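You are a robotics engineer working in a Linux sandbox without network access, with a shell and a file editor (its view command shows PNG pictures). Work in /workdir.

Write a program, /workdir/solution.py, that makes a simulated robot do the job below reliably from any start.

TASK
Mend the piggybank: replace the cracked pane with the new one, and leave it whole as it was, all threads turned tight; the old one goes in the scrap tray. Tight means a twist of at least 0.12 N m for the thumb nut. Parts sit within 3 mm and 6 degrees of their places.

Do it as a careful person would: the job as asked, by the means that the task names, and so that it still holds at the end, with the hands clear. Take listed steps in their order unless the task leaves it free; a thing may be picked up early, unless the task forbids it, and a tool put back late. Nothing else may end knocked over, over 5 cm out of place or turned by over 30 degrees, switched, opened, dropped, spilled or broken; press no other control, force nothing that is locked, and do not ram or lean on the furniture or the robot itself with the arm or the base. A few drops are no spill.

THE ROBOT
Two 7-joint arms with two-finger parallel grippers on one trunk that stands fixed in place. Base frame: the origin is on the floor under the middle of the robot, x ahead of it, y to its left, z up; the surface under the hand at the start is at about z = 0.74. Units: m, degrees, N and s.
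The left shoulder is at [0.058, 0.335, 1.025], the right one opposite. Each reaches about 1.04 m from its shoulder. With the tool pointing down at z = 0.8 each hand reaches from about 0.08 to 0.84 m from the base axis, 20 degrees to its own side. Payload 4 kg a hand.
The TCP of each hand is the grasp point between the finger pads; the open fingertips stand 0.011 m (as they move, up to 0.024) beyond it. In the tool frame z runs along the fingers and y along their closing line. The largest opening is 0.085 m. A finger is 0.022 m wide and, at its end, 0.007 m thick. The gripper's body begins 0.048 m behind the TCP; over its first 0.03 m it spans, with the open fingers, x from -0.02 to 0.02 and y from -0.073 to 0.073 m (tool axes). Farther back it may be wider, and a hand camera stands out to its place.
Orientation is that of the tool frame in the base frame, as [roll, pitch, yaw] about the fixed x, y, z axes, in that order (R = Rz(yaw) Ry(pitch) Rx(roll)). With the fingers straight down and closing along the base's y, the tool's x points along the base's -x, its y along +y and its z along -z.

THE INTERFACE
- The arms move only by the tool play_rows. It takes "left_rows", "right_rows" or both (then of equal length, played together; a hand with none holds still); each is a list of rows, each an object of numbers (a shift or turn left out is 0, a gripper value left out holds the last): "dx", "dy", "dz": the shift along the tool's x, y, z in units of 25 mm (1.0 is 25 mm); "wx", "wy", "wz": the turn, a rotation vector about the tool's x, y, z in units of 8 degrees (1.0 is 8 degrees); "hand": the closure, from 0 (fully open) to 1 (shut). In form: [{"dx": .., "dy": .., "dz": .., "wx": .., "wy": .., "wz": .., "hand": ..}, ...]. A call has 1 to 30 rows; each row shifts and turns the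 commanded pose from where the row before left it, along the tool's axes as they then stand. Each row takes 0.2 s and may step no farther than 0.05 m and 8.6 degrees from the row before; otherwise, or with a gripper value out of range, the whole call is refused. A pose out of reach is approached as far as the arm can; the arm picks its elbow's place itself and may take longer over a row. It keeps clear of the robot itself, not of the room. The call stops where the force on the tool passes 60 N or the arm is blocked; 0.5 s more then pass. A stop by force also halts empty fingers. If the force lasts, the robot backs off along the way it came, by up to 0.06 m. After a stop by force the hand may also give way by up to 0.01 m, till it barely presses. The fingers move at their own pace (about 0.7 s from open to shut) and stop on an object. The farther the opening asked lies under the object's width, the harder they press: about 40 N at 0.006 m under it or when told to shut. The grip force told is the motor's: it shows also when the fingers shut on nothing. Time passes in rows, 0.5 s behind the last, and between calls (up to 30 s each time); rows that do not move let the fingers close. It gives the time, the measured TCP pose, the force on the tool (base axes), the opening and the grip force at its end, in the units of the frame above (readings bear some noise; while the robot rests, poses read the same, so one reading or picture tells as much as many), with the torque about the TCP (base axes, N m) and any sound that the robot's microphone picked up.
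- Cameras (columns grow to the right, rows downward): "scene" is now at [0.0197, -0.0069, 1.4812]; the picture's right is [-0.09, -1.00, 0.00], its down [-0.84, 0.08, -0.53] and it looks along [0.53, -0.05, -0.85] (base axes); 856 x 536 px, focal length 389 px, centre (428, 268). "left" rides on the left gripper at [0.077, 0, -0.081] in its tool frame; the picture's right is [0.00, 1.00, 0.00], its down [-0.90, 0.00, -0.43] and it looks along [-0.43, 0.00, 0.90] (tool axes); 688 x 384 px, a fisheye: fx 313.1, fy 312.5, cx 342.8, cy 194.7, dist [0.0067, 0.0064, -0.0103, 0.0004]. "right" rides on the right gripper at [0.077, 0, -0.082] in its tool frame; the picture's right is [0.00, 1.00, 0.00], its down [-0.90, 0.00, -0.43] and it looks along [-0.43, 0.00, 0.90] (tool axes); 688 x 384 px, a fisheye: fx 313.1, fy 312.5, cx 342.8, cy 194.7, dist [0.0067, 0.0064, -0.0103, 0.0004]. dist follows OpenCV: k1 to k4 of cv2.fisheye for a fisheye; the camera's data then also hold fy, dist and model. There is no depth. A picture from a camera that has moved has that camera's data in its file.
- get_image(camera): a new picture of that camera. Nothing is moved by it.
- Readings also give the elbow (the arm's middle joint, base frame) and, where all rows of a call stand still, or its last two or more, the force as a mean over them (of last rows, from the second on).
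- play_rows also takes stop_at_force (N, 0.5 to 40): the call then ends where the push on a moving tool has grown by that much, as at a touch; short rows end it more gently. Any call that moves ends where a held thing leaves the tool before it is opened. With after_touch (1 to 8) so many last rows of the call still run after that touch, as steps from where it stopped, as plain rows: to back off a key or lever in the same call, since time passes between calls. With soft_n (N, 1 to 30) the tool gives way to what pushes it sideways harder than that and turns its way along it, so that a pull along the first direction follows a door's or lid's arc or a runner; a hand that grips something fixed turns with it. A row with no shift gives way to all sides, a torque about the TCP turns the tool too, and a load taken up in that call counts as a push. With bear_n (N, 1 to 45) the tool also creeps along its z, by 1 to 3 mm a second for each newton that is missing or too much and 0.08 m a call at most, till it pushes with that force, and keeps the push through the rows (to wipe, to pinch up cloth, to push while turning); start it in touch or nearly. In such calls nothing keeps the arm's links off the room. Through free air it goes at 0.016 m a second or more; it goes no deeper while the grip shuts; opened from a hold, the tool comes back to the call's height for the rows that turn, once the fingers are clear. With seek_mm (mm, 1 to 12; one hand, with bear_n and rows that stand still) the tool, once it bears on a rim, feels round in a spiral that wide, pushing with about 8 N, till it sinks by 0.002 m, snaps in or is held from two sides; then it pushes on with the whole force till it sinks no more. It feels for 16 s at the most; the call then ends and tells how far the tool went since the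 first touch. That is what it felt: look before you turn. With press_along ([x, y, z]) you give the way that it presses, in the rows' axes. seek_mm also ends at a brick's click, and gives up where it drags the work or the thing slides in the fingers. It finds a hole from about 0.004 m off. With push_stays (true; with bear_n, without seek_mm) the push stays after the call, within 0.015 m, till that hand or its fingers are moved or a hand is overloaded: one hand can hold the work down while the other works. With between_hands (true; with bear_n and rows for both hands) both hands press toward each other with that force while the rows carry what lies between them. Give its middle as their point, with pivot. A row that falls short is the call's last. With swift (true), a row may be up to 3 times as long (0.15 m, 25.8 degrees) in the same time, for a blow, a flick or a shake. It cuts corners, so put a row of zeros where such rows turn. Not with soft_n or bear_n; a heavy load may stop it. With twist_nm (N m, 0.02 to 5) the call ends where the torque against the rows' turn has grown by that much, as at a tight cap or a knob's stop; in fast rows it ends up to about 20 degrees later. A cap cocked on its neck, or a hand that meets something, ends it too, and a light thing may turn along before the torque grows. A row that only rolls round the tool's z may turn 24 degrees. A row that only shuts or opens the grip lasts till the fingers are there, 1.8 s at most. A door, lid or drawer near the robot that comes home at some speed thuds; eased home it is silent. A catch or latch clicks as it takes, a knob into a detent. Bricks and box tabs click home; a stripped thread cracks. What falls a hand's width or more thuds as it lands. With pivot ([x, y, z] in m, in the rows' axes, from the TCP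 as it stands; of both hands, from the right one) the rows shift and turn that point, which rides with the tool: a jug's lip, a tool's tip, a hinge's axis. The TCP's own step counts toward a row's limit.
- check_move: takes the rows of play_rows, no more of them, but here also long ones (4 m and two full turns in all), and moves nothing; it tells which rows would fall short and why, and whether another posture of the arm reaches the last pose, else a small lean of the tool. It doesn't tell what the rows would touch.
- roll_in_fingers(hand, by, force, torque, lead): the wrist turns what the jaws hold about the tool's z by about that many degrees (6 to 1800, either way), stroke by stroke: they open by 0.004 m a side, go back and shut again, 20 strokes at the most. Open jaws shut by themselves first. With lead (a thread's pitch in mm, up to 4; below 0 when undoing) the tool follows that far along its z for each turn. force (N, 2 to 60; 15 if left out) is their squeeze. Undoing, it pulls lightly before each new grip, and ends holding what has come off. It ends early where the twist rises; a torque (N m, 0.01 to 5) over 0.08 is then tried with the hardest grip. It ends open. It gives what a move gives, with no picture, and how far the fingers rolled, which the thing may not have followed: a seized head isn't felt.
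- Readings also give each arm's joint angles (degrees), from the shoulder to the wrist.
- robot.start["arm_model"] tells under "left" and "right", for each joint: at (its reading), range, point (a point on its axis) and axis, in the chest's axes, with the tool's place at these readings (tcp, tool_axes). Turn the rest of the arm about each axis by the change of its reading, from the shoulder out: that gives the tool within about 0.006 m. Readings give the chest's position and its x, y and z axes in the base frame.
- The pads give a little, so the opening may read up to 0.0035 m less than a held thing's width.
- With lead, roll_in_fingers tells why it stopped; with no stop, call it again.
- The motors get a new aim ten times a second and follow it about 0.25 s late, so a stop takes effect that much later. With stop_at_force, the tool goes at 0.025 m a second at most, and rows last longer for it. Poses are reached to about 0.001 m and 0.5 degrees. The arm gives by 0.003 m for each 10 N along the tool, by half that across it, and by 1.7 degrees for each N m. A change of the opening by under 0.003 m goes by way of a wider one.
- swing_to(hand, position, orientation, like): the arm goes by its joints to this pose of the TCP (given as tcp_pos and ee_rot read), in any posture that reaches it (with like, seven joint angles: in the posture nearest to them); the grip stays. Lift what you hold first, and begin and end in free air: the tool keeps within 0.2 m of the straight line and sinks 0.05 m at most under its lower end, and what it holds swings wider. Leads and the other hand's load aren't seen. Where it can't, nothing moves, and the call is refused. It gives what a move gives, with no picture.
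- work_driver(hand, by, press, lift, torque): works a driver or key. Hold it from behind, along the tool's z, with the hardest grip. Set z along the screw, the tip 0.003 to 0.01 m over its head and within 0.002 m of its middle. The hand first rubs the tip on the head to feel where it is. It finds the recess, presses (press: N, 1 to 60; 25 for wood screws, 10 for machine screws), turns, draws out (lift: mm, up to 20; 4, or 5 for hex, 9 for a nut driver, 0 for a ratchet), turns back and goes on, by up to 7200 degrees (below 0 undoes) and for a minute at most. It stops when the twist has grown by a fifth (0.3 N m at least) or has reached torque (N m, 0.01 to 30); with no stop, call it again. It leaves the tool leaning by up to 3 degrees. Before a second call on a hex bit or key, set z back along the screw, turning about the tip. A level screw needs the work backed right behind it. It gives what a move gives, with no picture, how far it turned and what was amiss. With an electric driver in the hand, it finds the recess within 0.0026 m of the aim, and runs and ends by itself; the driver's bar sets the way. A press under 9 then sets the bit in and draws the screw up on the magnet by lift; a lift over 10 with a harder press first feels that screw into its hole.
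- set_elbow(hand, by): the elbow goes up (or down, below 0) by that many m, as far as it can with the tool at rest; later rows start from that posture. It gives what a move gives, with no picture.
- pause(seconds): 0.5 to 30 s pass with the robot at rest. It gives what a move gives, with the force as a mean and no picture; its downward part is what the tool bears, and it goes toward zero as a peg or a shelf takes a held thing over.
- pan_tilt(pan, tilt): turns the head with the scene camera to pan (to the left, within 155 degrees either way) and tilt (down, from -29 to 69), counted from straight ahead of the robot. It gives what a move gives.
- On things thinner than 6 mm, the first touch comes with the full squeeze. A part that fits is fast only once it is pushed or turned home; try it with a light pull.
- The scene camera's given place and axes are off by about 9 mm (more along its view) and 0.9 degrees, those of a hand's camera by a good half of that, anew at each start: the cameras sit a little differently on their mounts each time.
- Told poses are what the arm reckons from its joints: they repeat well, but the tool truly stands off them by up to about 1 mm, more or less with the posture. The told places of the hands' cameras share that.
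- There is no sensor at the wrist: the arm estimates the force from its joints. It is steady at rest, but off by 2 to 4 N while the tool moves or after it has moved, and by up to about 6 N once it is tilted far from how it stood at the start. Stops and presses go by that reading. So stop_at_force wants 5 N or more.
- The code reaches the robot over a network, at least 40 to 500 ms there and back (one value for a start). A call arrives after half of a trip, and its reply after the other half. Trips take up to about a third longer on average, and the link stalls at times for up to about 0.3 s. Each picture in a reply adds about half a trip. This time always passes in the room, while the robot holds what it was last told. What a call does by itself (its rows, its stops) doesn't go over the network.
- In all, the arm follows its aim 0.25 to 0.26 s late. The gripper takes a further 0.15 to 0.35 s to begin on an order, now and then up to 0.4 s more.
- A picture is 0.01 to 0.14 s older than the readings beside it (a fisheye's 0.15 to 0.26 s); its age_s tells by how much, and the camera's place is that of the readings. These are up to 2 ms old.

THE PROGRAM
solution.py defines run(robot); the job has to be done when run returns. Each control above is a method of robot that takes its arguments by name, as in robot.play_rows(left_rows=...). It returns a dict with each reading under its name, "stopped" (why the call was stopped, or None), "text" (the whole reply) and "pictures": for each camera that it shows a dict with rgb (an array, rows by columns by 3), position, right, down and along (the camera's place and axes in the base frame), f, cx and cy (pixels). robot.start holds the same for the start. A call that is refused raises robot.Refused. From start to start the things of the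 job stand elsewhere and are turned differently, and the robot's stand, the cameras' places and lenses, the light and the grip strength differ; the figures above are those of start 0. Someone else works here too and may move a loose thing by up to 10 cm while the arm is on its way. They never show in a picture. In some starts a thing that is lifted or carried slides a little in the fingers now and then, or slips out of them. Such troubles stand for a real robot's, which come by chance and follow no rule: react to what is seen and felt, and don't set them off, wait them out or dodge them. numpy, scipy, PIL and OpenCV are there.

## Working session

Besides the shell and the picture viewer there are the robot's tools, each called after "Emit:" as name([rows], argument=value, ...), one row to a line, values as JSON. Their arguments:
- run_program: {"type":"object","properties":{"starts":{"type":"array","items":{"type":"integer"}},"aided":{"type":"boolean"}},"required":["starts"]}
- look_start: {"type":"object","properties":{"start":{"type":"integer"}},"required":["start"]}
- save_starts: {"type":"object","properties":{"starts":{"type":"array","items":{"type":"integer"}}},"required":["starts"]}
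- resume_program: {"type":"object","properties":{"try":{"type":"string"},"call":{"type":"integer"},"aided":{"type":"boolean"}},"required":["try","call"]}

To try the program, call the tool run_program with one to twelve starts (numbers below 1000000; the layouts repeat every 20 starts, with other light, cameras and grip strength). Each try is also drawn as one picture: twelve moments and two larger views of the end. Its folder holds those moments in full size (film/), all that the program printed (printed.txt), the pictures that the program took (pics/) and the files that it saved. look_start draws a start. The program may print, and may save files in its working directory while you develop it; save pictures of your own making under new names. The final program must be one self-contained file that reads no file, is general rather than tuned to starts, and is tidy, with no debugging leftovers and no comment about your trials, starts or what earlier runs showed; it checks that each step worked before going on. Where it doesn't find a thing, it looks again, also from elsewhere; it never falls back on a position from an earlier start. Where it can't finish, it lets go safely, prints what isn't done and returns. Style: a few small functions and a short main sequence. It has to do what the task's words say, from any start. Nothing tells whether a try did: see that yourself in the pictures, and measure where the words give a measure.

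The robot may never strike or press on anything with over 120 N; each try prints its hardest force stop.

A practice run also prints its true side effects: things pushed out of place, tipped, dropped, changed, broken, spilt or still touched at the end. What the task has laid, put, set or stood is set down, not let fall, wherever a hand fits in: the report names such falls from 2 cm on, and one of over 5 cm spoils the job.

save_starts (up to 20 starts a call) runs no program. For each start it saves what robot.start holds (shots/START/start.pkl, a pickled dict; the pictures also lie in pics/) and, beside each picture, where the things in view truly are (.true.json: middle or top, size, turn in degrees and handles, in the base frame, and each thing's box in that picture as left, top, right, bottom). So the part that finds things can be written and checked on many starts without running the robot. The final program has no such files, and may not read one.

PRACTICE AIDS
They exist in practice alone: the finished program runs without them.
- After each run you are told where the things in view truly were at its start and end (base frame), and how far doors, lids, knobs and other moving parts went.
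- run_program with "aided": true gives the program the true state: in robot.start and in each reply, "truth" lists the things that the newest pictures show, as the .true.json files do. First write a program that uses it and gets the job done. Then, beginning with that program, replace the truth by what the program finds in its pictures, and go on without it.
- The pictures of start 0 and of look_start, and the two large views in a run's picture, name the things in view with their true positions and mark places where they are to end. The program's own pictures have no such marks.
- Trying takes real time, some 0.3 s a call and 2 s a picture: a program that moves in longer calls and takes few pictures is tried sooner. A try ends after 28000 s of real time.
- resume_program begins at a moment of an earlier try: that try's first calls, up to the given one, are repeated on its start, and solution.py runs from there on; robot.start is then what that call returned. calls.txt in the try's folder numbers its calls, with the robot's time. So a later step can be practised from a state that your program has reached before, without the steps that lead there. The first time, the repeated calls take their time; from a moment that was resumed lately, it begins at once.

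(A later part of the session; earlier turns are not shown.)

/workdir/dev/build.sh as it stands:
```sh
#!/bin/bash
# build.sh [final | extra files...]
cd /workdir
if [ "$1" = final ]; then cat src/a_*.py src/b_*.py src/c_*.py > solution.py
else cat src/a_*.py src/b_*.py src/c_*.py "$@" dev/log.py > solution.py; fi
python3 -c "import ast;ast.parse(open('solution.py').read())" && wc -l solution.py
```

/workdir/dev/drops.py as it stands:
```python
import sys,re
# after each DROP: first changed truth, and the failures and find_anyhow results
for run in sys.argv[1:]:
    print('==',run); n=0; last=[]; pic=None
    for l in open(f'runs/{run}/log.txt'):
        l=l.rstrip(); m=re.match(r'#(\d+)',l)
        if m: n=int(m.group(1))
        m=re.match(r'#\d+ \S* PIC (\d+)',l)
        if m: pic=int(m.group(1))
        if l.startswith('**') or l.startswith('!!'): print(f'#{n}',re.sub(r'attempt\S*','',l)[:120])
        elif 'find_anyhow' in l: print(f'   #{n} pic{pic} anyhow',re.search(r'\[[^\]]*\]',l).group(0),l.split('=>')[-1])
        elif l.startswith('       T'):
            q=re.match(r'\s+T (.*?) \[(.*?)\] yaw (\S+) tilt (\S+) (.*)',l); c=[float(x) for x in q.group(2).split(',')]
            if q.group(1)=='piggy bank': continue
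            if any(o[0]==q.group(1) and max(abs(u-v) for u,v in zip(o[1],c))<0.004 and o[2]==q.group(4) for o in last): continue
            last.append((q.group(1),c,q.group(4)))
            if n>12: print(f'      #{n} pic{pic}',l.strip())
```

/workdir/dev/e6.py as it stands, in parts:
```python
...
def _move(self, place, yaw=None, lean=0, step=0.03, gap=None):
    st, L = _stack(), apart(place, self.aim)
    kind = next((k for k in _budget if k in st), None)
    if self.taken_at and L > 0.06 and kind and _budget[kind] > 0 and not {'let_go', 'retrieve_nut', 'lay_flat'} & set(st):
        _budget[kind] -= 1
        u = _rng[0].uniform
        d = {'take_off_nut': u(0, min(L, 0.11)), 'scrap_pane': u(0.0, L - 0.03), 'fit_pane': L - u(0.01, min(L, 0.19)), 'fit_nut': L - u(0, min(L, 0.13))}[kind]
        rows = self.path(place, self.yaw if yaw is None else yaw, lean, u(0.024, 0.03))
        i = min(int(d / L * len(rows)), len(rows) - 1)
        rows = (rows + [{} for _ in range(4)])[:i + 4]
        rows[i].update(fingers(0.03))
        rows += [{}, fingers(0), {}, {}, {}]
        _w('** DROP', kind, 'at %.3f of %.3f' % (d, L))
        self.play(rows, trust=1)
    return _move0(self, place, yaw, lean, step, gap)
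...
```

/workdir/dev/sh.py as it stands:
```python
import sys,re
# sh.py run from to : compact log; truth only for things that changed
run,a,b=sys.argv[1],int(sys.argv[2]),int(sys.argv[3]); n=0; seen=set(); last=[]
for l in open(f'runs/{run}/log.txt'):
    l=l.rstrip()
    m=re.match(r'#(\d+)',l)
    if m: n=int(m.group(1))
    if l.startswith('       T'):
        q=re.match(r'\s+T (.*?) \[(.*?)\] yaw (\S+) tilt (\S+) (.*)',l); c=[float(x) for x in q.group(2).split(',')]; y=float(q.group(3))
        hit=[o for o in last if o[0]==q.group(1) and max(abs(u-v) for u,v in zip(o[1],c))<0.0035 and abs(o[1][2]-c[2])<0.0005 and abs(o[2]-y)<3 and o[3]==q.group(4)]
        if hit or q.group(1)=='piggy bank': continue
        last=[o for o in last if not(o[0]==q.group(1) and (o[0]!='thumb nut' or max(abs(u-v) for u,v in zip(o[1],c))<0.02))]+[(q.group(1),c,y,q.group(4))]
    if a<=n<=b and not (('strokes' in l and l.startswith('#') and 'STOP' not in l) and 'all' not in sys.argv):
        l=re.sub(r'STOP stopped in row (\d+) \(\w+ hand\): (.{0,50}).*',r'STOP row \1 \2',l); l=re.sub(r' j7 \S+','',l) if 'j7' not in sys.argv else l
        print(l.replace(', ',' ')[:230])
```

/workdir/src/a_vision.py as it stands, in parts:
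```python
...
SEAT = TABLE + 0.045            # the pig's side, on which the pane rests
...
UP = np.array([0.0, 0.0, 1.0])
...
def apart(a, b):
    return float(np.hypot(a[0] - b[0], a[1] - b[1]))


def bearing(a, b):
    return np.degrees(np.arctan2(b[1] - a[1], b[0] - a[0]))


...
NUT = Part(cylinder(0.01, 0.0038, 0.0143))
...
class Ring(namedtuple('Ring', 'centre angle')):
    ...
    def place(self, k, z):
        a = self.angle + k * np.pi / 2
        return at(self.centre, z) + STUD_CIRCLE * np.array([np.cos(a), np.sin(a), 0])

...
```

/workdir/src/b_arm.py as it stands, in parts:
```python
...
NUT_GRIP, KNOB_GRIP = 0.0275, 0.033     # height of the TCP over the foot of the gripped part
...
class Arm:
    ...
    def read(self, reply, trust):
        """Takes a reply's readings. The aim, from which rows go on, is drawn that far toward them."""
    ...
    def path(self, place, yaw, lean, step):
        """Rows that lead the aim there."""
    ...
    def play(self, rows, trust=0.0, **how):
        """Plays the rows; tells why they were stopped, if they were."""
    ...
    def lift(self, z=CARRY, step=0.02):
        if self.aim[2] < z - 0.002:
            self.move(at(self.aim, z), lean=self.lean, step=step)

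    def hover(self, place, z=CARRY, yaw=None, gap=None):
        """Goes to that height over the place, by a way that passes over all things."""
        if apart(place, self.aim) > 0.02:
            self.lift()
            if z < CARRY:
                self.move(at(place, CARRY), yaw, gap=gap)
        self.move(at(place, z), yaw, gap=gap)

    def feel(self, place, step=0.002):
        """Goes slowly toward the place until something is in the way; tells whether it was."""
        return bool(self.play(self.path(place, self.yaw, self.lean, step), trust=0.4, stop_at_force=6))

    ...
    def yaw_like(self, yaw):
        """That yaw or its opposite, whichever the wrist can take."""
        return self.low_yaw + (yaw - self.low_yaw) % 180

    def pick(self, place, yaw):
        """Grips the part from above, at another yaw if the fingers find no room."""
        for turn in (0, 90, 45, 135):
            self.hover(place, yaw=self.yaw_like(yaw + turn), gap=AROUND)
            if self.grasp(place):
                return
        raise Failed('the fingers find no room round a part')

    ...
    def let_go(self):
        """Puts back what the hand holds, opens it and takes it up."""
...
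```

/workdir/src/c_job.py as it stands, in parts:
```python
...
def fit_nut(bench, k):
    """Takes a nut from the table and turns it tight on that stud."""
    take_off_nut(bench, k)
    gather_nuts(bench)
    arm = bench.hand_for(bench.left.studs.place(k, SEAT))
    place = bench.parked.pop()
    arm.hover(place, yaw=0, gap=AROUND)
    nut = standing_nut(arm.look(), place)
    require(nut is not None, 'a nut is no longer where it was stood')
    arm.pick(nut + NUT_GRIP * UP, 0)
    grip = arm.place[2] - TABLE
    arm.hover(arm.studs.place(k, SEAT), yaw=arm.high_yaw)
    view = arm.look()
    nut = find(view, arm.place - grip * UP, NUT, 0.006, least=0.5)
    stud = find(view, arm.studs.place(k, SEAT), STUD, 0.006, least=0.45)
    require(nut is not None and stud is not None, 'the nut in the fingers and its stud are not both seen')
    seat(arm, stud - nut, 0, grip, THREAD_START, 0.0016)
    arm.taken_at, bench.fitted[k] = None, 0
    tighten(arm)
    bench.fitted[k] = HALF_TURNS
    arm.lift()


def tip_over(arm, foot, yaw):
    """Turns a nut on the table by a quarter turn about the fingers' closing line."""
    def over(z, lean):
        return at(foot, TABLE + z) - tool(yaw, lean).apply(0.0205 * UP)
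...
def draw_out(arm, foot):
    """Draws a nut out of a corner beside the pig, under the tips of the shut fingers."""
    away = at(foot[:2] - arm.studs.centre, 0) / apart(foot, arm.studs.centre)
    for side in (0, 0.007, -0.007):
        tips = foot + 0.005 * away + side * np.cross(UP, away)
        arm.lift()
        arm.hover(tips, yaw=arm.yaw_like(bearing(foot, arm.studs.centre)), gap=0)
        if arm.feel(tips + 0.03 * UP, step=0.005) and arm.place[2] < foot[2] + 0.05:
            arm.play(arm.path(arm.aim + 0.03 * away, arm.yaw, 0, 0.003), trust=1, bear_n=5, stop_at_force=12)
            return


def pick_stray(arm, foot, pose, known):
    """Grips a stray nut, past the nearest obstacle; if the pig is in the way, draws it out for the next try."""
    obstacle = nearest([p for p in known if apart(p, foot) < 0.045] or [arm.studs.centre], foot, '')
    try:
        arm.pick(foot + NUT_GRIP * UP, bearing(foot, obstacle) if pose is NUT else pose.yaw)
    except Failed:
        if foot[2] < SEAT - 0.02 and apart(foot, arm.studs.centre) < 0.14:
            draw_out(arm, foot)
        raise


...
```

```bash
cd /workdir; python3 dev/sh.py 014_start3 0 75 | sed 's/attempt.gather_nuts.retrieve_nut.//' | cut -c1-190
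```

```text
#1 attempt.take_off_nut.hover.move   t=159.6 r [0.5629 -0.0376 0.85] [-179.6 0.1 15.0] F [-0.1 0.0 0.9] Tz 0.01 gap 0.0359 0.0
#2 attempt.take_off_nut.look PIC 001 right
       T new pane [0.577 0.275 0.752] yaw -85.0 tilt 0 [0.74 0.764]
       T thumb nut [0.639 -0.038 0.796] yaw -89.0 tilt 0 [0.789 0.804]
       T thumb nut [0.639 0.039 0.796] yaw -89.0 tilt 0 [0.789 0.804]
       T thumb nut [0.562 0.038 0.796] yaw -89.0 tilt 0 [0.789 0.804]
       T thumb nut [0.51 -0.016 0.756] yaw -93.0 tilt 0 [0.749 0.764]
       T cracked pane [0.601 0.0 0.797] yaw -89.0 tilt 0 [0.785 0.809]
       T scrap tray [0.604 -0.195 0.754] yaw -89.0 tilt 0 [0.74 0.768]
    > find [0.5626 -0.0378 0.7890] NUT 0.0080 => None score 0.26
#3 stray_nut.sightings.views.look_down.hand_for.rest.move   t=161.1 r [0.5585 -0.0492 0.9054] [180.0 -0.1 15.1] F [0.5 -0.8 2.2] Tz 0.08 gap 0.0359 0.1
#4 stray_nut.sightings.views.look_down.hand_for.rest.move   t=166.5 r [0.4205 -0.4202 1.0503] [180.0 -0.2 -180.0] F [0.4 -0.2 1.7] Tz 0.18 gap 0.0359 0.1
#5 stray_nut.sightings.views.look_down.hover.move   t=170.3 l [0.4209 0.0017 0.9379] [179.8 0.3 180.0] F [-1.7 -1.4 1.0] Tz 0.06 gap 0.0853 0.1
#6 stray_nut.sightings.views.look_down.look PIC 002 left
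    > nuts => ([0.5107 -0.0155] [0.5991 0.0443] [0.6126 0.0082] [0.6420 -0.1000] [0.6888 -0.0443] [0.6879 0.0442])
#7 stray_nut.hand_for.rest.move   t=173.7 l [0.4185 0.4206 1.0503] [179.9 0.3 180.0] F [0.1 -1.8 0.1] Tz 0.3 gap 0.0853 0.0
#8 stray_nut.locate.hover.move   t=177.9 r [0.491 0.0241 0.8705] [-179.9 -0.3 179.9] F [0.6 -1.8 2.2] Tz 0.04 gap 0.0853 0.1
#9 stray_nut.locate.look PIC 003 right
#10 stray_nut.locate.hover.move   t=179.6 r [0.4911 -0.0564 0.87] [180.0 0.0 179.9] F [-0.4 1.1 2.3] Tz 0.21 gap 0.0853 0.0
#11 stray_nut.locate.look PIC 004 right
    > find_anyhow (View View) [0.5107 -0.0155] (NUT part0 part15 part30 part45 part60) 0.0400 ([0.5992 0.0004 0.7850] [0.6375 0.0385 0.7890] [0.5611 0.0387 0.7890] [0.6373 -0.0379 0.7890]) =
#12 bare_place.hover.move   t=188.1 r [0.4092 0.0002 0.9195] [180.0 -0.1 179.9] F [0.6 -1.2 1.6] Tz 0.12 gap 0.0853 0.0
#13 bare_place.look PIC 005 right
    > bare_place right [0.3792 0.0004] 0.0600 0.9200 => [0.3800 0.0000]
#14 pick_stray.pick.hover.move   t=190.3 r [0.5111 -0.0152 0.8496] [-179.8 0.0 -170.0] F [-0.5 -0.2 1.8] Tz 0.15 gap 0.0363 0.0
#15 pick_stray.pick.grasp.feel  {'stop_at_force': 6} t=193.2 r [0.5114 -0.0147 0.808] [179.8 0.1 -170.1] F [-1.3 -1.5 4.0] Tz 0.07 gap 0.0363 0.1 STOP row 11 the force on the tool changed by
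#16 pick_stray.pick.grasp.lift.move   t=194.2 r [0.511 -0.0149 0.81] [-179.7 0.0 -170.1] F [0.8 0.0 1.0] Tz 0.0 gap 0.0363 0.0
#17 pick_stray.pick.grasp.lift.move   t=195.4 r [0.5109 -0.0149 0.8498] [179.8 0.1 -170.1] F [0.2 -1.1 1.7] Tz 0.17 gap 0.0363 0.1
#18 pick_stray.pick.hover.move   t=198.9 r [0.5103 -0.0159 0.8502] [-179.7 0.0 99.8] F [0.7 -1.2 1.8] Tz 0.02 gap 0.0363 0.0
#19 pick_stray.pick.grasp.feel  {'stop_at_force': 6} t=201.7 r [0.5104 -0.0154 0.8075] [179.7 0.1 99.8] F [0.0 -1.6 2.8] Tz 0.31 gap 0.0363 0.0 STOP row 11 the force on the tool changed by a
#20 pick_stray.pick.grasp.lift.move   t=202.7 r [0.5112 -0.0159 0.8109] [-179.8 0.0 99.8] F [-0.3 0.0 0.4] Tz 0.1 gap 0.0363 0.0
#21 pick_stray.pick.grasp.lift.move   t=204.0 r [0.511 -0.0159 0.8501] [-179.8 -0.1 99.8] F [1.0 -0.4 1.2] Tz 0.06 gap 0.0363 0.1
#22 pick_stray.pick.hover.move   t=206.0 r [0.5111 -0.016 0.8501] [-180.0 -0.1 54.9] F [-0.1 -0.2 2.5] Tz 0.09 gap 0.0363 0.0
#23 pick_stray.pick.grasp.feel  {'stop_at_force': 6} t=208.9 r [0.5108 -0.0159 0.8077] [179.9 -0.1 55.0] F [0.4 0.4 2.1] Tz 0.05 gap 0.0363 0.0 STOP row 11 the force on the tool changed by a
#24 pick_stray.pick.grasp.lift.move   t=209.9 r [0.511 -0.0158 0.8108] [-180.0 -0.1 55.0] F [1.6 -0.4 0.1] Tz -0.07 gap 0.0363 0.1
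#25 pick_stray.pick.grasp.lift.move   t=211.2 r [0.5114 -0.0157 0.8497] [-180.0 -0.1 55.0] F [0.3 -0.5 0.8] Tz 0.11 gap 0.0363 0.0
#26 pick_stray.pick.hover.move   t=214.4 r [0.5108 -0.0161 0.8491] [-179.9 -0.1 144.6] F [1.0 0.9 1.7] Tz 0.13 gap 0.0363 0.1
#27 pick_stray.pick.grasp.feel  {'stop_at_force': 6} t=217.3 r [0.5107 -0.0154 0.8067] [-179.9 -0.1 144.6] F [-1.0 -1.5 3.7] Tz 0.23 gap 0.0363 0.0 STOP row 11 the force on the tool changed 
#28 pick_stray.pick.grasp.lift.move   t=218.3 r [0.5109 -0.0161 0.8099] [-179.9 -0.1 144.5] F [0.9 -1.0 0.9] Tz 0.21 gap 0.0363 0.0
#29 pick_stray.pick.grasp.lift.move   t=219.8 r [0.5112 -0.0164 0.8503] [-179.9 -0.1 144.5] F [-0.4 -0.7 -0.3] Tz -0.06 gap 0.0363 0.1
!! FAILED pick_stray.pick the fingers find no room round a part
#30 pick_stray.draw_out.hover.move   t=222.1 r [0.5061 -0.0169 0.8494] [179.8 0.1 -170.2] F [0.1 0.1 2.0] Tz 0.02 gap 0.0 32.4
#31 pick_stray.draw_out.feel  {'stop_at_force': 6} t=225.6 r [0.5061 -0.017 0.7877] [179.8 0.1 -170.2] F [-0.4 0.5 3.3] Tz 0.1 gap 0.0 29.5 STOP row 14 the force on the tool changed by as mu
#32 pick_stray.draw_out  {'bear_n': 5 'stop_at_force': 12} t=228.2 r [0.4754 -0.0205 0.7882] [-179.7 0.0 -170.1] F [1.0 -1.1 7.3] Tz -0.02 gap 0.0 30.1
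#33 attempt.let_go pause {'seconds': 0.5} t=229.4 r [0.4749 -0.0206 0.7879] [-179.8 0.0 -170.1] F [0.89 -1.11 7.61] Tz 0.0 gap 0.0 30.1
#34 attempt.let_go pause {'seconds': 0.5} t=230.5 r [0.4749 -0.0207 0.7878] [-179.7 0.0 -170.1] F [1.07 -1.35 7.46] Tz -0.02 gap 0.0 30.0
#35 attempt.let_go.release   t=232.2 r [0.4744 -0.0207 0.7876] [-179.7 -0.1 -170.2] F [0.5 -0.06 3.06] Tz 0.12 gap 0.0359 0.1
#36 attempt.let_go.lift.move   t=233.8 r [0.4764 -0.0216 0.8485] [179.8 0.1 -170.2] F [-0.2 -0.5 0.7] Tz -0.01 gap 0.0359 0.1
#37 stray_nut.sightings.views.look_down.hand_for.rest.move   t=235.1 r [0.4746 -0.0335 0.9044] [179.8 0.1 -170.2] F [-0.4 0.6 2.2] Tz -0.02 gap 0.0359 0.1
#38 stray_nut.sightings.views.look_down.hand_for.rest.move   t=238.2 r [0.4215 -0.4208 1.0504] [-180.0 -0.1 -179.8] F [0.4 0.1 0.7] Tz -0.07 gap 0.0359 0.2
#39 stray_nut.sightings.views.look_down.hover.move   t=242.1 l [0.4186 0.0001 0.9407] [180.0 0.2 -179.9] F [-0.4 -0.2 1.4] Tz 0.37 gap 0.0853 0.1
#40 stray_nut.sightings.views.look_down.look PIC 006 left
       T thumb nut [0.473 -0.005 0.749] yaw 93.0 tilt 90 [0.736 0.762]
    > nuts => ([0.4675 -0.0041] [0.5990 0.0440] [0.6406 -0.1005] [0.6888 -0.0444] [0.6877 0.0443] [0.8100 -0.0260])
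#41 stray_nut.hand_for.rest.move   t=245.6 l [0.4195 0.421 1.0507] [-180.0 -0.1 -179.9] F [-0.6 -0.3 -0.1] Tz 0.32 gap 0.0853 0.1
#42 stray_nut.locate.hover.move   t=249.8 r [0.4475 0.0353 0.8687] [-180.0 -0.2 -179.8] F [0.5 -1.0 2.3] Tz -0.01 gap 0.0853 0.0
#43 stray_nut.locate.look PIC 007 right
#44 stray_nut.locate.hover.move   t=251.5 r [0.4479 -0.0452 0.8699] [179.9 -0.1 -179.8] F [0.2 0.4 1.6] Tz -0.01 gap 0.0853 0.0
#45 stray_nut.locate.look PIC 008 right
    > find_anyhow (View View) [0.4675 -0.0041] (NUT part0 part15 part30 part45 part60) 0.0400 ([0.5992 0.0004 0.7850] [0.6375 0.0385 0.7890] [0.5611 0.0387 0.7890] [0.6373 -0.0379 0.7890]) =
#46 bare_place.hover.move   t=259.9 r [0.4094 0.0001 0.9202] [-180.0 -0.1 -179.8] F [0.7 -0.4 1.0] Tz -0.03 gap 0.0853 0.2
#47 bare_place.look PIC 009 right
    > bare_place right [0.3792 0.0004] 0.0600 0.9200 => [0.3800 0.0000]
#48 pick_stray.pick.hover.move   t=261.9 r [0.4721 -0.0055 0.8493] [180.0 0.1 179.8] F [0.1 -1.5 2.7] Tz 0.05 gap 0.0363 0.1
#49 pick_stray.pick.grasp.feel  {'stop_at_force': 6} t=265.9 r [0.471 -0.0053 0.768] [180.0 0.1 179.8] F [0.4 0.0 3.8] Tz 0.2 gap 0.0363 0.1
#50 pick_stray.pick.grasp   t=267.2 r [0.4722 -0.005 0.7682] [180.0 0.1 179.8] F [-0.26 -0.34 2.65] Tz 0.16 gap 0.0185 40.2
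#51 lower.hover.lift.move   t=269.0 r [0.4718 -0.0057 0.8509] [180.0 0.1 179.8] F [0.5 -0.3 0.0] Tz 0.14 gap 0.0185 40.3
#52 lower.hover.move   t=272.3 r [0.3802 0.0004 0.8511] [-179.8 0.1 90.2] F [2.1 0.6 0.2] Tz 0.07 gap 0.0185 39.6
#53 lower.hover.move   t=273.6 r [0.3798 -0.0005 0.8032] [-179.9 0.1 89.8] F [1.0 -0.2 1.3] Tz 0.05 gap 0.0185 39.5
#54 lower.feel  {'stop_at_force': 6} t=278.2 r [0.3801 0.0 0.7681] [-179.8 0.1 89.8] F [-0.5 -1.6 3.1] Tz 0.09 gap 0.0185 39.6 STOP row 20 the force on the tool changed by as much as was as
#55 release   t=279.5 r [0.38 0.0 0.7681] [-179.8 0.1 89.8] F [-0.38 -1.2 2.37] Tz 0.08 gap 0.0357 0.1
#56 locate.hover.lift.move   t=281.4 r [0.3794 -0.0007 0.8501] [179.7 0.2 89.8] F [1.0 1.0 1.1] Tz 0.1 gap 0.0357 0.0
#57 locate.hover.move   t=284.8 r [0.3598 0.0405 0.8697] [179.9 0.3 -179.8] F [0.4 -0.2 1.1] Tz 0.11 gap 0.0848 0.1
#58 locate.look PIC 010 right
       T thumb nut [0.38 0.0 0.749] yaw 0.0 tilt 90 [0.736 0.762]
#59 locate.hover.move   t=286.5 r [0.3599 -0.0407 0.8695] [179.9 0.0 -179.9] F [-0.3 0.7 2.0] Tz 0.09 gap 0.0848 0.1
#60 locate.look PIC 011 right
    > find_anyhow (View View) [0.3800 0.0000] (NUT part0 part15 part30 part45 part60) 0.0300 ([0.5992 0.0004 0.7850] [0.6375 0.0385 0.7890] [0.5611 0.0387 0.7890] [0.6373 -0.0379 0.7890]) =>
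#61 tip_over.hover.move   t=295.0 r [0.3804 0.0022 0.8502] [180.0 0.1 90.0] F [-0.1 -1.8 1.7] Tz 0.09 gap 0.0363 0.1
#62 tip_over.move   t=296.7 r [0.3805 0.0126 0.8082] [-179.9 30.0 89.8] F [1.6 -1.4 3.0] Tz -0.02 gap 0.0363 0.0
#63 tip_over.grasp.feel  {'stop_at_force': 6} t=299.1 r [0.381 0.0116 0.7673] [-179.9 30.0 89.8] F [0.8 -1.1 4.6] Tz 0.17 gap 0.0363 0.0
#64 tip_over.grasp   t=300.6 r [0.3811 0.0118 0.7676] [-179.9 30.0 89.8] F [0.52 -0.98 4.18] Tz 0.14 gap 0.0185 39.7
#65 tip_over.move   t=301.9 r [0.3808 0.0115 0.7979] [180.0 29.9 89.9] F [0.9 -0.4 2.4] Tz 0.0 gap 0.0185 39.7
#66 tip_over.move   t=305.1 r [0.3806 -0.0158 0.7904] [179.7 -59.9 90.1] F [0.2 0.6 -0.6] Tz -0.02 gap 0.0185 39.7
#67 tip_over.feel  {'stop_at_force': 6} t=308.2 r [0.3808 -0.016 0.7703] [179.7 -59.8 90.1] F [-0.5 1.5 0.3] Tz 0.11 gap 0.0 31.7 STOP row 13 the held thing left the tool; the commanded pose
!! FAILED tip_over.feel.read a part has slipped out of the right hand
#68 attempt.let_go pause {'seconds': 0.5} t=309.3 r [0.3808 -0.0161 0.7703] [179.7 -59.8 90.1] F [-0.61 1.52 0.05] Tz 0.14 gap 0.0 32.4
#69 attempt.let_go pause {'seconds': 0.5} t=310.5 r [0.3808 -0.016 0.7703] [179.7 -59.8 90.1] F [-0.36 1.54 -0.01] Tz 0.16 gap 0.0 31.8
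#70 attempt.let_go.release   t=311.9 r [0.3808 -0.016 0.7703] [179.7 -59.8 90.1] F [-0.42 1.52 -0.2] Tz 0.16 gap 0.0359 0.0
#71 attempt.let_go.lift.move   t=313.6 r [0.3804 -0.0161 0.85] [179.7 -59.8 90.1] F [-0.2 1.5 -1.2] Tz -0.02 gap 0.0359 0.0
#72 stray_nut.sightings.views.look_down.hand_for.rest.move   t=316.0 r [0.3826 -0.0277 0.9062] [-179.9 0.2 89.7] F [-0.8 -0.5 1.1] Tz 0.04 gap 0.0359 0.0
#73 stray_nut.sightings.views.look_down.hand_for.rest.move   t=319.6 r [0.4203 -0.421 1.0493] [179.7 0.1 180.0] F [0.4 -0.8 1.5] Tz 0.11 gap 0.0359 0.0
#74 stray_nut.sightings.views.look_down.hover.move   t=323.4 l [0.4184 0.0004 0.9394] [179.9 -0.1 -179.9] F [0.3 -0.1 0.6] Tz -0.06 gap 0.0853 0.1
#75 stray_nut.sightings.views.look_down.look PIC 012 left
       T thumb nut [0.405 -0.042 0.749] yaw 102.0 tilt 90 [0.736 0.762]
    > nuts => ([0.4023 -0.0391] [0.5989 0.0444] [0.6146 -0.0005] [0.6407 -0.1001] [0.6887 -0.0440] [0.6877 0.0444])
```

```bash
cd /workdir; python3 - <<'EOF'
p='src/c_job.py'; s=open(p).read()
old='''        arm.lift()
        arm.hover(tips, yaw=arm.yaw_like(bearing(foot, arm.studs.centre)), gap=0)
        if arm.feel(tips + 0.03 * UP, step=0.005) and arm.place[2] < foot[2] + 0.05:
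            arm.play(arm.path(arm.aim + 0.03 * away, arm.yaw, 0, 0.003), trust=1, bear_n=5, stop_at_force=12)
            return
'''
new='''        arm.hover(tips, yaw=arm.yaw_like(bearing(foot, arm.studs.centre)), gap=0)
        if arm.feel(tips + 0.03 * UP, step=0.005) and arm.place[2] < foot[2] + 0.05:
            arm.play(arm.path(arm.aim + 0.025 * away, arm.yaw, 0, 0.003), trust=1, bear_n=5, stop_at_force=12)
            break
        arm.lift()
    arm.lift()
'''
assert old in s; s=s.replace(old,new)
old='''    try:
        arm.pick(foot + NUT_GRIP * UP, bearing(foot, obstacle) if pose is NUT else pose.yaw)
    except Failed:
        if foot[2] < SEAT - 0.02 and apart(foot, arm.studs.centre) < 0.14:
'''
new='''    try:
        arm.pick(foot + NUT_GRIP * UP, bearing(foot, obstacle) if pose is NUT else pose.yaw)
    except Failed:
        if foot[2] < SEAT - 0.02 and apart(foot, arm.studs.centre) < 0.14:
            arm.let_go()
'''
assert old in s; s=s.replace(old,new)
open(p,'w').write(s)
p='dev/e6.py'; s=open(p).read(); s=s.replace("'retrieve_nut', 'lay_flat'}","'retrieve_nut', 'lay_flat', 'gather_nuts'}"); open(p,'w').write(s)
EOF
dev/build.sh dev/e6.py
```

```text
970 solution.py
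```

Emit:
run_program(starts=[2,3,5,9,17,14,15,16], aided=true)

```text
start 2: the program ran to its end; ended at 2623 s after 1212 calls; force stops 0; side effects: pig body was pushed out of place; picture: runs/015_start2/film.png
truly, at the start (base frame, m): new pane middle [0.524, 0.25, 0.752], turned -42.0 degrees; thumb nut middle [0.588, -0.038, 0.796], turned -90.0 degrees; thumb nut middle [0.588, 0.038, 0.796], turned -90.0 degrees; thumb nut middle [0.512, 0.038, 0.796], turned -90.0 degrees; thumb nut middle [0.512, -0.038, 0.796], turned -90.0 degrees; cracked pane middle [0.55, 0.0, 0.797], turned -90.0 degrees; pig scrap top [0.448, -0.291, 0.744], turned -104.0 degrees; scrap tray middle [0.448, -0.291, 0.754], turned -104.0 degrees; piggy bank middle [0.552, 0.015, 0.773], turned -90.0 degrees; leaflet middle [0.794, 0.047, 0.873], turned -78.0 degrees
truly, at the end (base frame, m): new pane middle [0.543, -0.004, 0.81], turned -103.0 degrees; thumb nut middle [0.34, -0.057, 0.747], turned 22.0 degrees; thumb nut middle [0.391, 0.0, 0.747], turned 113.0 degrees; thumb nut middle [0.348, 0.079, 0.747], turned -158.0 degrees; thumb nut middle [0.329, 0.01, 0.747], turned 67.0 degrees; cracked pane middle [0.449, -0.293, 0.756], turned -100.0 degrees; pig scrap top [0.448, -0.292, 0.744], turned -104.0 degrees; scrap tray middle [0.448, -0.292, 0.754], turned -104.0 degrees
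take_off_nut: a part has slipped out of the right hand
take_off_nut: a part has slipped out of the right hand
take_off_nut: a part has slipped out of the right hand
scrap_pane: a part has slipped out of the right hand
scrap_pane: a part has slipped out of the right hand
scrap_pane: a part has slipped out of the right hand
fit_pane: a part has slipped out of the left hand
fit_pane: a part has slipped out of the left hand
fit_pane: a part has slipped out of the left hand
fit_pane: the holes of the held pane and the studs are not both seen
fit_nut: a part has slipped out of the left hand
fit_nut: a part has slipped out of the left hand
fit_nut: a part has slipped out of the left hand
fit_nut: a part has slipped out of the left hand
fit_nut: a part has slipped out of the left hand
fit_nut: the nut in the fingers and its stud are not both seen
fit_nut: a part has slipped out of the left hand
fit_nut: the nut in the fingers and its stud are not both seen
fit_nut: a part has slipped out of the left hand
fit_nut: the nut in the fingers and its stud are not both seen
fit_nut: the nut in the fingers and its stud are not both seen
fit_nut: the nut in the fingers and its stud are not both seen
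Not done: tightening nut 1, tightening nut 3, tightening nut 4, tightening nut 2

start 3: the program ran to its end; ended at 1803 s after 813 calls; force stops 0; side effects: pig nut is still touched; picture: runs/015_start3/film.png
truly, at the start (base frame, m): new pane middle [0.577, 0.275, 0.752], turned -85.0 degrees; thumb nut middle [0.638, -0.038, 0.796], turned -90.0 degrees; thumb nut middle [0.638, 0.038, 0.796], turned -90.0 degrees; thumb nut middle [0.562, 0.038, 0.796], turned -90.0 degrees; thumb nut middle [0.562, -0.038, 0.796], turned -90.0 degrees; cracked pane middle [0.6, 0.0, 0.797], turned -90.0 degrees; pig scrap top [0.604, -0.195, 0.744], turned -89.0 degrees; scrap tray middle [0.604, -0.195, 0.754], turned -89.0 degrees; piggy bank middle [0.602, 0.015, 0.773], turned -90.0 degrees; leaflet middle [0.854, 0.111, 0.873], turned -90.0 degrees
truly, at the end (base frame, m): new pane middle [0.599, 0.001, 0.797], turned -90.0 degrees; thumb nut middle [0.366, 0.068, 0.747], turned 67.0 degrees; thumb nut middle [0.439, 0.0, 0.747], turned 113.0 degrees; thumb nut middle [0.638, 0.039, 0.801], turned -144.0 degrees; thumb nut middle [0.38, 0.0, 0.747], turned -112.0 degrees; cracked pane middle [0.604, -0.195, 0.756], turned -89.0 degrees; pig scrap top [0.604, -0.195, 0.744], turned -89.0 degrees; piggy bank middle [0.602, 0.015, 0.773], turned -90.0 degrees; leaflet middle [0.854, 0.111, 0.873], turned -90.0 degrees; scrap tray middle [0.604, -0.195, 0.754], turned -89.0 degrees
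take_off_nut: a part has slipped out of the right hand
take_off_nut: the fingers find no room round a part
take_off_nut: a part has slipped out of the right hand
scrap_pane: a part has slipped out of the right hand
scrap_pane: a part has slipped out of the right hand
fit_pane: a part has slipped out of the left hand
fit_pane: a part has slipped out of the left hand
fit_pane: a part has slipped out of the left hand
fit_pane: a part has slipped out of the left hand
fit_pane: the fingers have not got hold of the part
fit_pane: a part has slipped out of the left hand
fit_pane: the holes of the held pane and the studs are not both seen
fit_nut: a part has slipped out of the left hand
fit_nut: a part has slipped out of the left hand
fit_nut: a part has slipped out of the left hand
fit_nut: the fingers find no room round a part
fit_nut: a part does not go down over the studs
EXC RuntimeError('end of experiment')

start 5: the program ran to its end; ended at 1840 s after 798 calls; force stops 0; side effects: pig nut is still touched; picture: runs/015_start5/film.png
truly, at the start (base frame, m): new pane middle [0.516, 0.111, 0.752], turned -105.0 degrees; thumb nut middle [0.638, -0.138, 0.796], turned -90.0 degrees; thumb nut middle [0.638, -0.062, 0.796], turned -90.0 degrees; thumb nut middle [0.562, -0.062, 0.796], turned -90.0 degrees; thumb nut middle [0.562, -0.138, 0.796], turned -90.0 degrees; cracked pane middle [0.6, -0.1, 0.797], turned -90.0 degrees; pig scrap top [0.58, -0.449, 0.744], turned -86.0 degrees; piggy bank middle [0.602, -0.085, 0.773], turned -90.0 degrees; scrap tray middle [0.58, -0.449, 0.754], turned -86.0 degrees
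truly, at the end (base frame, m): new pane middle [0.599, -0.1, 0.797], turned 0.0 degrees; thumb nut middle [0.37, -0.11, 0.747], turned 156.0 degrees; thumb nut middle [0.441, -0.102, 0.747], turned 68.0 degrees; thumb nut middle [0.637, -0.063, 0.801], turned 37.0 degrees; thumb nut middle [0.407, -0.051, 0.747], turned 23.0 degrees; cracked pane middle [0.581, -0.449, 0.756], turned -90.0 degrees; pig scrap top [0.58, -0.449, 0.744], turned -86.0 degrees; piggy bank middle [0.601, -0.087, 0.773], turned -90.0 degrees; leaflet middle [0.9, -0.21, 0.873], turned -77.0 degrees; scrap tray middle [0.58, -0.449, 0.754], turned -86.0 degrees; half moon block middle [0.675, 0.64, 0.769], turned -81.0 degrees
take_off_nut: a part has slipped out of the right hand
take_off_nut: the fingers find no room round a part
take_off_nut: a part has slipped out of the right hand
take_off_nut: a part has slipped out of the right hand
scrap_pane: a part has slipped out of the right hand
fit_pane: a part has slipped out of the left hand
fit_pane: a part has slipped out of the left hand
fit_pane: a part has slipped out of the left hand
fit_pane: a part has slipped out of the right hand
fit_nut: a part has slipped out of the right hand
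fit_nut: a part has slipped out of the right hand
fit_nut: a part has slipped out of the right hand
fit_nut: a part does not go down over the studs
EXC RuntimeError('end of experiment')

start 9: the program ran to its end; ended at 1420 s after 594 calls; force stops 0; side effects: pig nut is still touched; picture: runs/015_start9/film.png
truly, at the start (base frame, m): new pane middle [0.471, 0.284, 0.752], turned 83.0 degrees; thumb nut middle [0.638, 0.012, 0.796], turned -90.0 degrees; thumb nut middle [0.638, 0.088, 0.796], turned -90.0 degrees; thumb nut middle [0.562, 0.088, 0.796], turned -90.0 degrees; thumb nut middle [0.562, 0.012, 0.796], turned -90.0 degrees; cracked pane middle [0.6, 0.05, 0.797], turned -90.0 degrees; pig scrap top [0.537, -0.24, 0.744], turned -55.0 degrees; piggy bank middle [0.602, 0.065, 0.773], turned -90.0 degrees; scrap tray middle [0.537, -0.24, 0.754], turned -55.0 degrees
truly, at the end (base frame, m): new pane middle [0.599, 0.051, 0.797], turned 0.0 degrees; thumb nut middle [0.366, -0.02, 0.747], turned -157.0 degrees; thumb nut middle [0.44, 0.05, 0.747], turned 113.0 degrees; thumb nut middle [0.637, 0.09, 0.801], turned -172.0 degrees; thumb nut middle [0.38, 0.052, 0.747], turned 23.0 degrees; cracked pane middle [0.536, -0.238, 0.756], turned -85.0 degrees; pig scrap top [0.537, -0.24, 0.744], turned -55.0 degrees; piggy bank middle [0.601, 0.066, 0.773], turned -90.0 degrees; leaflet middle [0.885, 0.152, 0.873], turned -79.0 degrees; scrap tray middle [0.537, -0.24, 0.754], turned -55.0 degrees
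take_off_nut: a part has slipped out of the left hand
take_off_nut: a part has slipped out of the left hand
scrap_pane: a part has slipped out of the right hand
scrap_pane: a part has slipped out of the right hand
fit_pane: a part has slipped out of the left hand
fit_pane: a part has slipped out of the left hand
fit_pane: the fingers have not got hold of the part
fit_pane: a part has slipped out of the left hand
fit_pane: the holes of the held pane and the studs are not both seen
fit_nut: a part has slipped out of the left hand
fit_nut: a part has slipped out of the left hand
fit_nut: a part has slipped out of the left hand
EXC RuntimeError('end of experiment')

start 17: the program ran to its end; ended at 1379 s after 603 calls; force stops 0; side effects: pig nut is still touched; picture: runs/015_start17/film.png
truly, at the start (base frame, m): new pane middle [0.5, 0.235, 0.752], turned 139.0 degrees; thumb nut middle [0.588, -0.038, 0.796], turned -90.0 degrees; thumb nut middle [0.588, 0.038, 0.796], turned -90.0 degrees; thumb nut middle [0.512, 0.038, 0.796], turned -90.0 degrees; thumb nut middle [0.512, -0.038, 0.796], turned -90.0 degrees; cracked pane middle [0.55, 0.0, 0.797], turned -90.0 degrees; pig scrap top [0.47, -0.203, 0.744], turned -92.0 degrees; scrap tray middle [0.47, -0.203, 0.754], turned -92.0 degrees; piggy bank middle [0.552, 0.015, 0.773], turned -90.0 degrees; leaflet middle [0.863, -0.025, 0.873], turned -97.0 degrees
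truly, at the end (base frame, m): new pane middle [0.551, 0.001, 0.797], turned 91.0 degrees; thumb nut middle [0.32, -0.068, 0.747], turned -111.0 degrees; thumb nut middle [0.39, 0.002, 0.747], turned 113.0 degrees; thumb nut middle [0.589, 0.04, 0.801], turned 175.0 degrees; thumb nut middle [0.331, 0.003, 0.747], turned -91.0 degrees; cracked pane middle [0.47, -0.203, 0.756], turned -90.0 degrees; pig scrap top [0.47, -0.203, 0.744], turned -92.0 degrees; piggy bank middle [0.553, 0.016, 0.773], turned -90.0 degrees; leaflet middle [0.863, -0.025, 0.873], turned -97.0 degrees; scrap tray middle [0.47, -0.203, 0.754], turned -92.0 degrees
take_off_nut: a part has slipped out of the right hand
take_off_nut: the fingers find no room round a part
take_off_nut: a part has slipped out of the right hand
scrap_pane: a part has slipped out of the right hand
fit_pane: a part has slipped out of the left hand
fit_pane: a part has slipped out of the left hand
fit_pane: a part has slipped out of the left hand
fit_pane: a part has slipped out of the left hand
fit_nut: a part has slipped out of the left hand
fit_nut: a part has slipped out of the left hand
fit_nut: a part has slipped out of the left hand
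EXC RuntimeError('end of experiment')

start 14: the program ran to its end; ended at 1614 s after 690 calls; force stops 0; side effects: pig nut is still touched; picture: runs/015_start14/film.png
truly, at the start (base frame, m): new pane middle [0.525, 0.276, 0.752], turned -2.0 degrees; thumb nut middle [0.638, -0.088, 0.796], turned -90.0 degrees; thumb nut middle [0.638, -0.012, 0.796], turned -90.0 degrees; thumb nut middle [0.562, -0.012, 0.796], turned -90.0 degrees; thumb nut middle [0.562, -0.088, 0.796], turned -90.0 degrees; cracked pane middle [0.6, -0.05, 0.797], turned -90.0 degrees; pig scrap top [0.481, -0.262, 0.744], turned -112.0 degrees; scrap tray middle [0.481, -0.262, 0.754], turned -112.0 degrees; piggy bank middle [0.602, -0.035, 0.773], turned -90.0 degrees; leaflet middle [0.872, -0.146, 0.873], turned -110.0 degrees
truly, at the end (base frame, m): new pane middle [0.6, -0.051, 0.797], turned 0.0 degrees; thumb nut middle [0.368, 0.017, 0.747], turned 91.0 degrees; thumb nut middle [0.438, -0.051, 0.747], turned 68.0 degrees; thumb nut middle [0.638, -0.013, 0.801], turned 127.0 degrees; thumb nut middle [0.382, -0.05, 0.747], turned -112.0 degrees; cracked pane middle [0.479, -0.264, 0.756], turned -94.0 degrees; pig scrap top [0.481, -0.262, 0.744], turned -112.0 degrees; piggy bank middle [0.601, -0.036, 0.773], turned -90.0 degrees; leaflet middle [0.872, -0.146, 0.873], turned -110.0 degrees; scrap tray middle [0.481, -0.262, 0.754], turned -112.0 degrees
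take_off_nut: a part has slipped out of the right hand
take_off_nut: a part has slipped out of the right hand
scrap_pane: a part has slipped out of the right hand
scrap_pane: a part has slipped out of the right hand
scrap_pane: a part has slipped out of the right hand
fit_pane: a part has slipped out of the left hand
fit_pane: a part has slipped out of the left hand
fit_pane: a part has slipped out of the left hand
fit_pane: a part has slipped out of the left hand
fit_pane: the holes of the held pane and the studs are not both seen
fit_nut: a part has slipped out of the right hand
fit_nut: the fingers have not got hold of the part
fit_nut: a part has slipped out of the right hand
fit_nut: a part has slipped out of the right hand
EXC RuntimeError('end of experiment')

start 15: the program ran to its end; ended at 1728 s after 676 calls; force stops 0; side effects: pig nut is still touched; picture: runs/015_start15/film.png
truly, at the start (base frame, m): new pane middle [0.616, 0.31, 0.752], turned 50.0 degrees; thumb nut middle [0.638, 0.012, 0.796], turned -90.0 degrees; thumb nut middle [0.638, 0.088, 0.796], turned -90.0 degrees; thumb nut middle [0.562, 0.088, 0.796], turned -90.0 degrees; thumb nut middle [0.562, 0.012, 0.796], turned -90.0 degrees; cracked pane middle [0.6, 0.05, 0.797], turned -90.0 degrees; pig scrap top [0.547, -0.274, 0.744], turned -70.0 degrees; scrap tray middle [0.547, -0.274, 0.754], turned -70.0 degrees; piggy bank middle [0.602, 0.065, 0.773], turned -90.0 degrees
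truly, at the end (base frame, m): new pane middle [0.599, 0.048, 0.797], turned -90.0 degrees; thumb nut middle [0.378, 0.111, 0.747], turned -7.0 degrees; thumb nut middle [0.439, 0.048, 0.747], turned 113.0 degrees; thumb nut middle [0.638, 0.088, 0.801], turned -128.0 degrees; thumb nut middle [0.376, 0.042, 0.747], turned -68.0 degrees; cracked pane middle [0.55, -0.272, 0.756], turned -86.0 degrees; pig scrap top [0.547, -0.274, 0.744], turned -70.0 degrees; piggy bank middle [0.602, 0.064, 0.773], turned -90.0 degrees; leaflet middle [0.865, 0.12, 0.873], turned -81.0 degrees; scrap tray middle [0.547, -0.274, 0.754], turned -70.0 degrees
take_off_nut: a part has slipped out of the left hand
take_off_nut: a part has slipped out of the left hand
scrap_pane: a part has slipped out of the right hand
scrap_pane: a part has slipped out of the right hand
scrap_pane: a part has slipped out of the right hand
fit_pane: a part has slipped out of the left hand
fit_pane: a part has slipped out of the left hand
fit_pane: a part has slipped out of the left hand
fit_pane: a part has slipped out of the left hand
fit_pane: the holes of the held pane and the studs are not both seen
fit_nut: a part has slipped out of the left hand
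fit_nut: a part has slipped out of the left hand
fit_nut: a part has slipped out of the left hand
EXC RuntimeError('end of experiment')

start 16: the program ran to its end; ended at 1573 s after 626 calls; force stops 0; side effects: pig nut is still touched; picture: runs/015_start16/film.png
truly, at the start (base frame, m): new pane middle [0.476, 0.319, 0.752], turned -16.0 degrees; thumb nut middle [0.638, 0.012, 0.796], turned -90.0 degrees; thumb nut middle [0.638, 0.088, 0.796], turned -90.0 degrees; thumb nut middle [0.562, 0.088, 0.796], turned -90.0 degrees; thumb nut middle [0.562, 0.012, 0.796], turned -90.0 degrees; cracked pane middle [0.6, 0.05, 0.797], turned -90.0 degrees; pig scrap top [0.639, -0.285, 0.744], turned -121.0 degrees; scrap tray middle [0.639, -0.285, 0.754], turned -121.0 degrees; piggy bank middle [0.602, 0.065, 0.773], turned -90.0 degrees
truly, at the end (base frame, m): new pane middle [0.6, 0.05, 0.797], turned -90.0 degrees; thumb nut middle [0.364, 0.115, 0.747], turned -7.0 degrees; thumb nut middle [0.44, 0.05, 0.747], turned 113.0 degrees; thumb nut middle [0.638, 0.088, 0.801], turned -38.0 degrees; thumb nut middle [0.381, 0.048, 0.747], turned -48.0 degrees; cracked pane middle [0.638, -0.284, 0.756], turned -89.0 degrees; pig scrap top [0.639, -0.285, 0.744], turned -121.0 degrees; piggy bank middle [0.602, 0.064, 0.773], turned -90.0 degrees; leaflet middle [0.894, 0.095, 0.873], turned -78.0 degrees; scrap tray middle [0.639, -0.285, 0.754], turned -121.0 degrees
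take_off_nut: a part has slipped out of the left hand
take_off_nut: a part has slipped out of the left hand
scrap_pane: a part has slipped out of the right hand
scrap_pane: a part has slipped out of the right hand
scrap_pane: a part has slipped out of the right hand
fit_pane: a part has slipped out of the left hand
fit_pane: a part has slipped out of the left hand
fit_pane: a part has slipped out of the left hand
fit_nut: a part has slipped out of the left hand
fit_nut: a part has slipped out of the left hand
fit_nut: a part has slipped out of the left hand
EXC RuntimeError('end of experiment')
```

```bash
cd /workdir; dev/build.sh final; python3 dev/drops.py 015_start2 | cut -c1-150 | awk '/DROP fit_pane/{f=1} f' | head -60; grep -n "piggy" runs/015_start2/log.txt | awk '{print $5,$6,$7,$9,$11}' | uniq -c | tail -20
```

```text
856 solution.py
#415 ** DROP fit_pane at 0.063 of 0.251
#416 !! FAILED  a part has slipped out of the left hand
      #423 pic95 T new pane [0.533, 0.172, 0.775] yaw -57.0 tilt 22 [0.731, 0.819]
   #434 pic100 anyhow [0.5453 0.1737]  (0.9039, ([0.5333 0.1731 0.7650], partNone))
      #447 pic102 T new pane [0.461, 0.29, 0.752] yaw -61.0 tilt 0 [0.74, 0.764]
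#455 ** DROP fit_pane at 0.228 of 0.303
#456 !! FAILED  a part has slipped out of the left hand
      #463 pic105 T new pane [0.528, 0.064, 0.805] yaw -84.0 tilt 9 [0.782, 0.828]
   #475 pic110 anyhow [0.5521 0.0647]  (0.7805, ([0.5287 0.0653 0.7950], partNone))
      #488 pic112 T new pane [0.471, 0.259, 0.752] yaw -83.0 tilt 0 [0.74, 0.764]
#496 ** DROP fit_pane at 0.210 of 0.271
#497 !! FAILED  a part has slipped out of the left hand
   #521 pic120 anyhow [0.5555 0.0592]  (0.7672, ([0.5333 0.0658 0.7900], partNone))
      #549 pic125 T new pane [0.55, 0.016, 0.829] yaw -90.0 tilt 0 [0.817, 0.841]
#549 !! FAILED  the holes of the held pane and the studs are not both seen
      #576 pic130 T new pane [0.548, -0.015, 0.826] yaw -95.0 tilt 0 [0.814, 0.839]
      #582 pic131 T new pane [0.552, -0.001, 0.797] yaw -90.0 tilt 0 [0.785, 0.809]
#588 ** DROP fit_nut at 0.209 of 0.212
#589 !! FAILED  a part has slipped out of the left hand
      #594 pic133 T thumb nut [0.589, 0.037, 0.801] yaw -84.0 tilt 0 [0.794, 0.809]
   #598 pic135 anyhow [0.6507 0.0448]  (0.2372, ([0.6273 0.0358 0.7850], part0))
   #604 pic138 anyhow [0.6121 0.0440]  (0.6790, ([0.5881 0.0380 0.7950], part150))
#610 !! FAILED  a part has slipped out of the left hand
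   #620 pic142 anyhow [0.6380 -0.0810]  (0.3175, ([0.6470 -0.1038 0.7400], part270))
   #626 pic144 anyhow [0.6499 0.0481]  (0.2344, ([0.6655 0.0829 0.8000], part90))
   #632 pic147 anyhow [0.6116 0.0467]  (0.6835, ([0.5882 0.0401 0.7950], part150))
#639 !! FAILED  a part has slipped out of the left hand
      #645 pic149 T new pane [0.543, -0.004, 0.81] yaw -103.0 tilt 11 [0.783, 0.838]
      #645 pic149 T thumb nut [0.569, 0.01, 0.807] yaw 118.0 tilt 11 [0.798, 0.817]
   #651 pic151 anyhow [0.6346 0.0099]  (0.2332, ([0.6196 0.0453 0.7900], part90))
   #659 pic153 anyhow [0.6360 -0.0720]  (0.2931, ([0.6474 -0.1038 0.7400], part270))
   #670 pic156 anyhow [0.5918 0.0087]  (0.7022, ([0.5708 0.0105 0.8000], NUT))
      #685 pic158 T thumb nut [0.317, 0.076, 0.747] yaw -159.0 tilt 0 [0.74, 0.755]
   #688 pic159 anyhow [0.3160 0.0780]  (0.7984, ([0.3178 0.0762 0.7400], NUT))
#698 ** DROP fit_nut at 0.248 of 0.274
#699 !! FAILED  a part has slipped out of the left hand
      #705 pic162 T thumb nut [0.352, 0.064, 0.747] yaw 176.0 tilt 180 [0.74, 0.755]
   #711 pic164 anyhow [0.5150 0.1000]  (0.2620, ([0.5276 0.1072 0.7400], part0))
   #723 pic168 anyhow [0.3574 0.0658]  (0.7793, ([0.3526 0.0640 0.7400], NUT))
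      #738 pic170 T thumb nut [0.296, 0.109, 0.747] yaw 104.0 tilt 180 [0.74, 0.755]
   #741 pic171 anyhow [0.2960 0.1080]  (0.7932, ([0.2960 0.1092 0.7400], NUT))
      #757 pic173 T thumb nut [0.296, 0.106, 0.749] yaw 179.0 tilt 90 [0.736, 0.762]
   #760 pic174 anyhow [0.2960 0.1080]  (0.7078, ([0.2978 0.1044 0.7400], part270))
      #773 pic175 T thumb nut [0.299, 0.106, 0.747] yaw -113.0 tilt 0 [0.74, 0.755]
   #776 pic176 anyhow [0.2960 0.1080]  (0.7949, ([0.3002 0.1062 0.7400], NUT))
#786 ** DROP fit_nut at 0.187 of 0.298
#787 !! FAILED  a part has slipped out of the left hand
      #792 pic179 T thumb nut [0.51, 0.151, 0.752] yaw 4.0 tilt 140 [0.738, 0.766]
   #798 pic182 anyhow [0.5107 0.1471]  (0.7214, ([0.5107 0.1513 0.7400], part180))
      #812 pic184 T thumb nut [0.315, 0.077, 0.747] yaw 99.0 tilt 180 [0.74, 0.755]
   #814 pic185 anyhow [0.3160 0.0780]  (0.7948, ([0.3166 0.0774 0.7400], NUT))
      #828 pic187 T thumb nut [0.317, 0.075, 0.749] yaw -179.0 tilt 90 [0.736, 0.762]
   #830 pic188 anyhow [0.3160 0.0780]  (0.7291, ([0.3184 0.0738 0.7400], part270))
   #844 pic190 anyhow [0.3160 0.0780]  (0.8010, ([0.3202 0.0732 0.7400], NUT))
      #854 pic193 T thumb nut [0.589, 0.038, 0.829] yaw 52.0 tilt 0 [0.821, 0.837]
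#854 !! FAILED  the nut in the fingers and its stud are not both seen
      #864 pic194 T thumb nut [0.318, 0.072, 0.747] yaw -112.0 tilt 0 [0.74, 0.755]
   #870 pic196 anyhow [0.3198 0.0707]  (0.8106, ([0.3204 0.0725 0.7400], NUT))
      #885 pic198 T thumb nut [0.295, -0.11, 0.747] yaw 150.0 tilt 0 [0.74, 0.755]
   #888 pic199 anyhow [0.2960 -0.1120]  (0.8051, ([0.2966 -0.1096 0.7400], NUT))
     11 [0.552, 0.015, 0.773] -90.0 0
     22 [0.551, 0.014, 0.773] -90.0 0
     14 [0.552, 0.014, 0.773] -91.0 0
      3 [0.552, 0.013, 0.773] -90.0 0
     79 [0.553, 0.013, 0.773] -90.0 0
      9 [0.553, 0.015, 0.773] -90.0 0
    110 [0.544, 0.014, 0.788] -103.0 11
```

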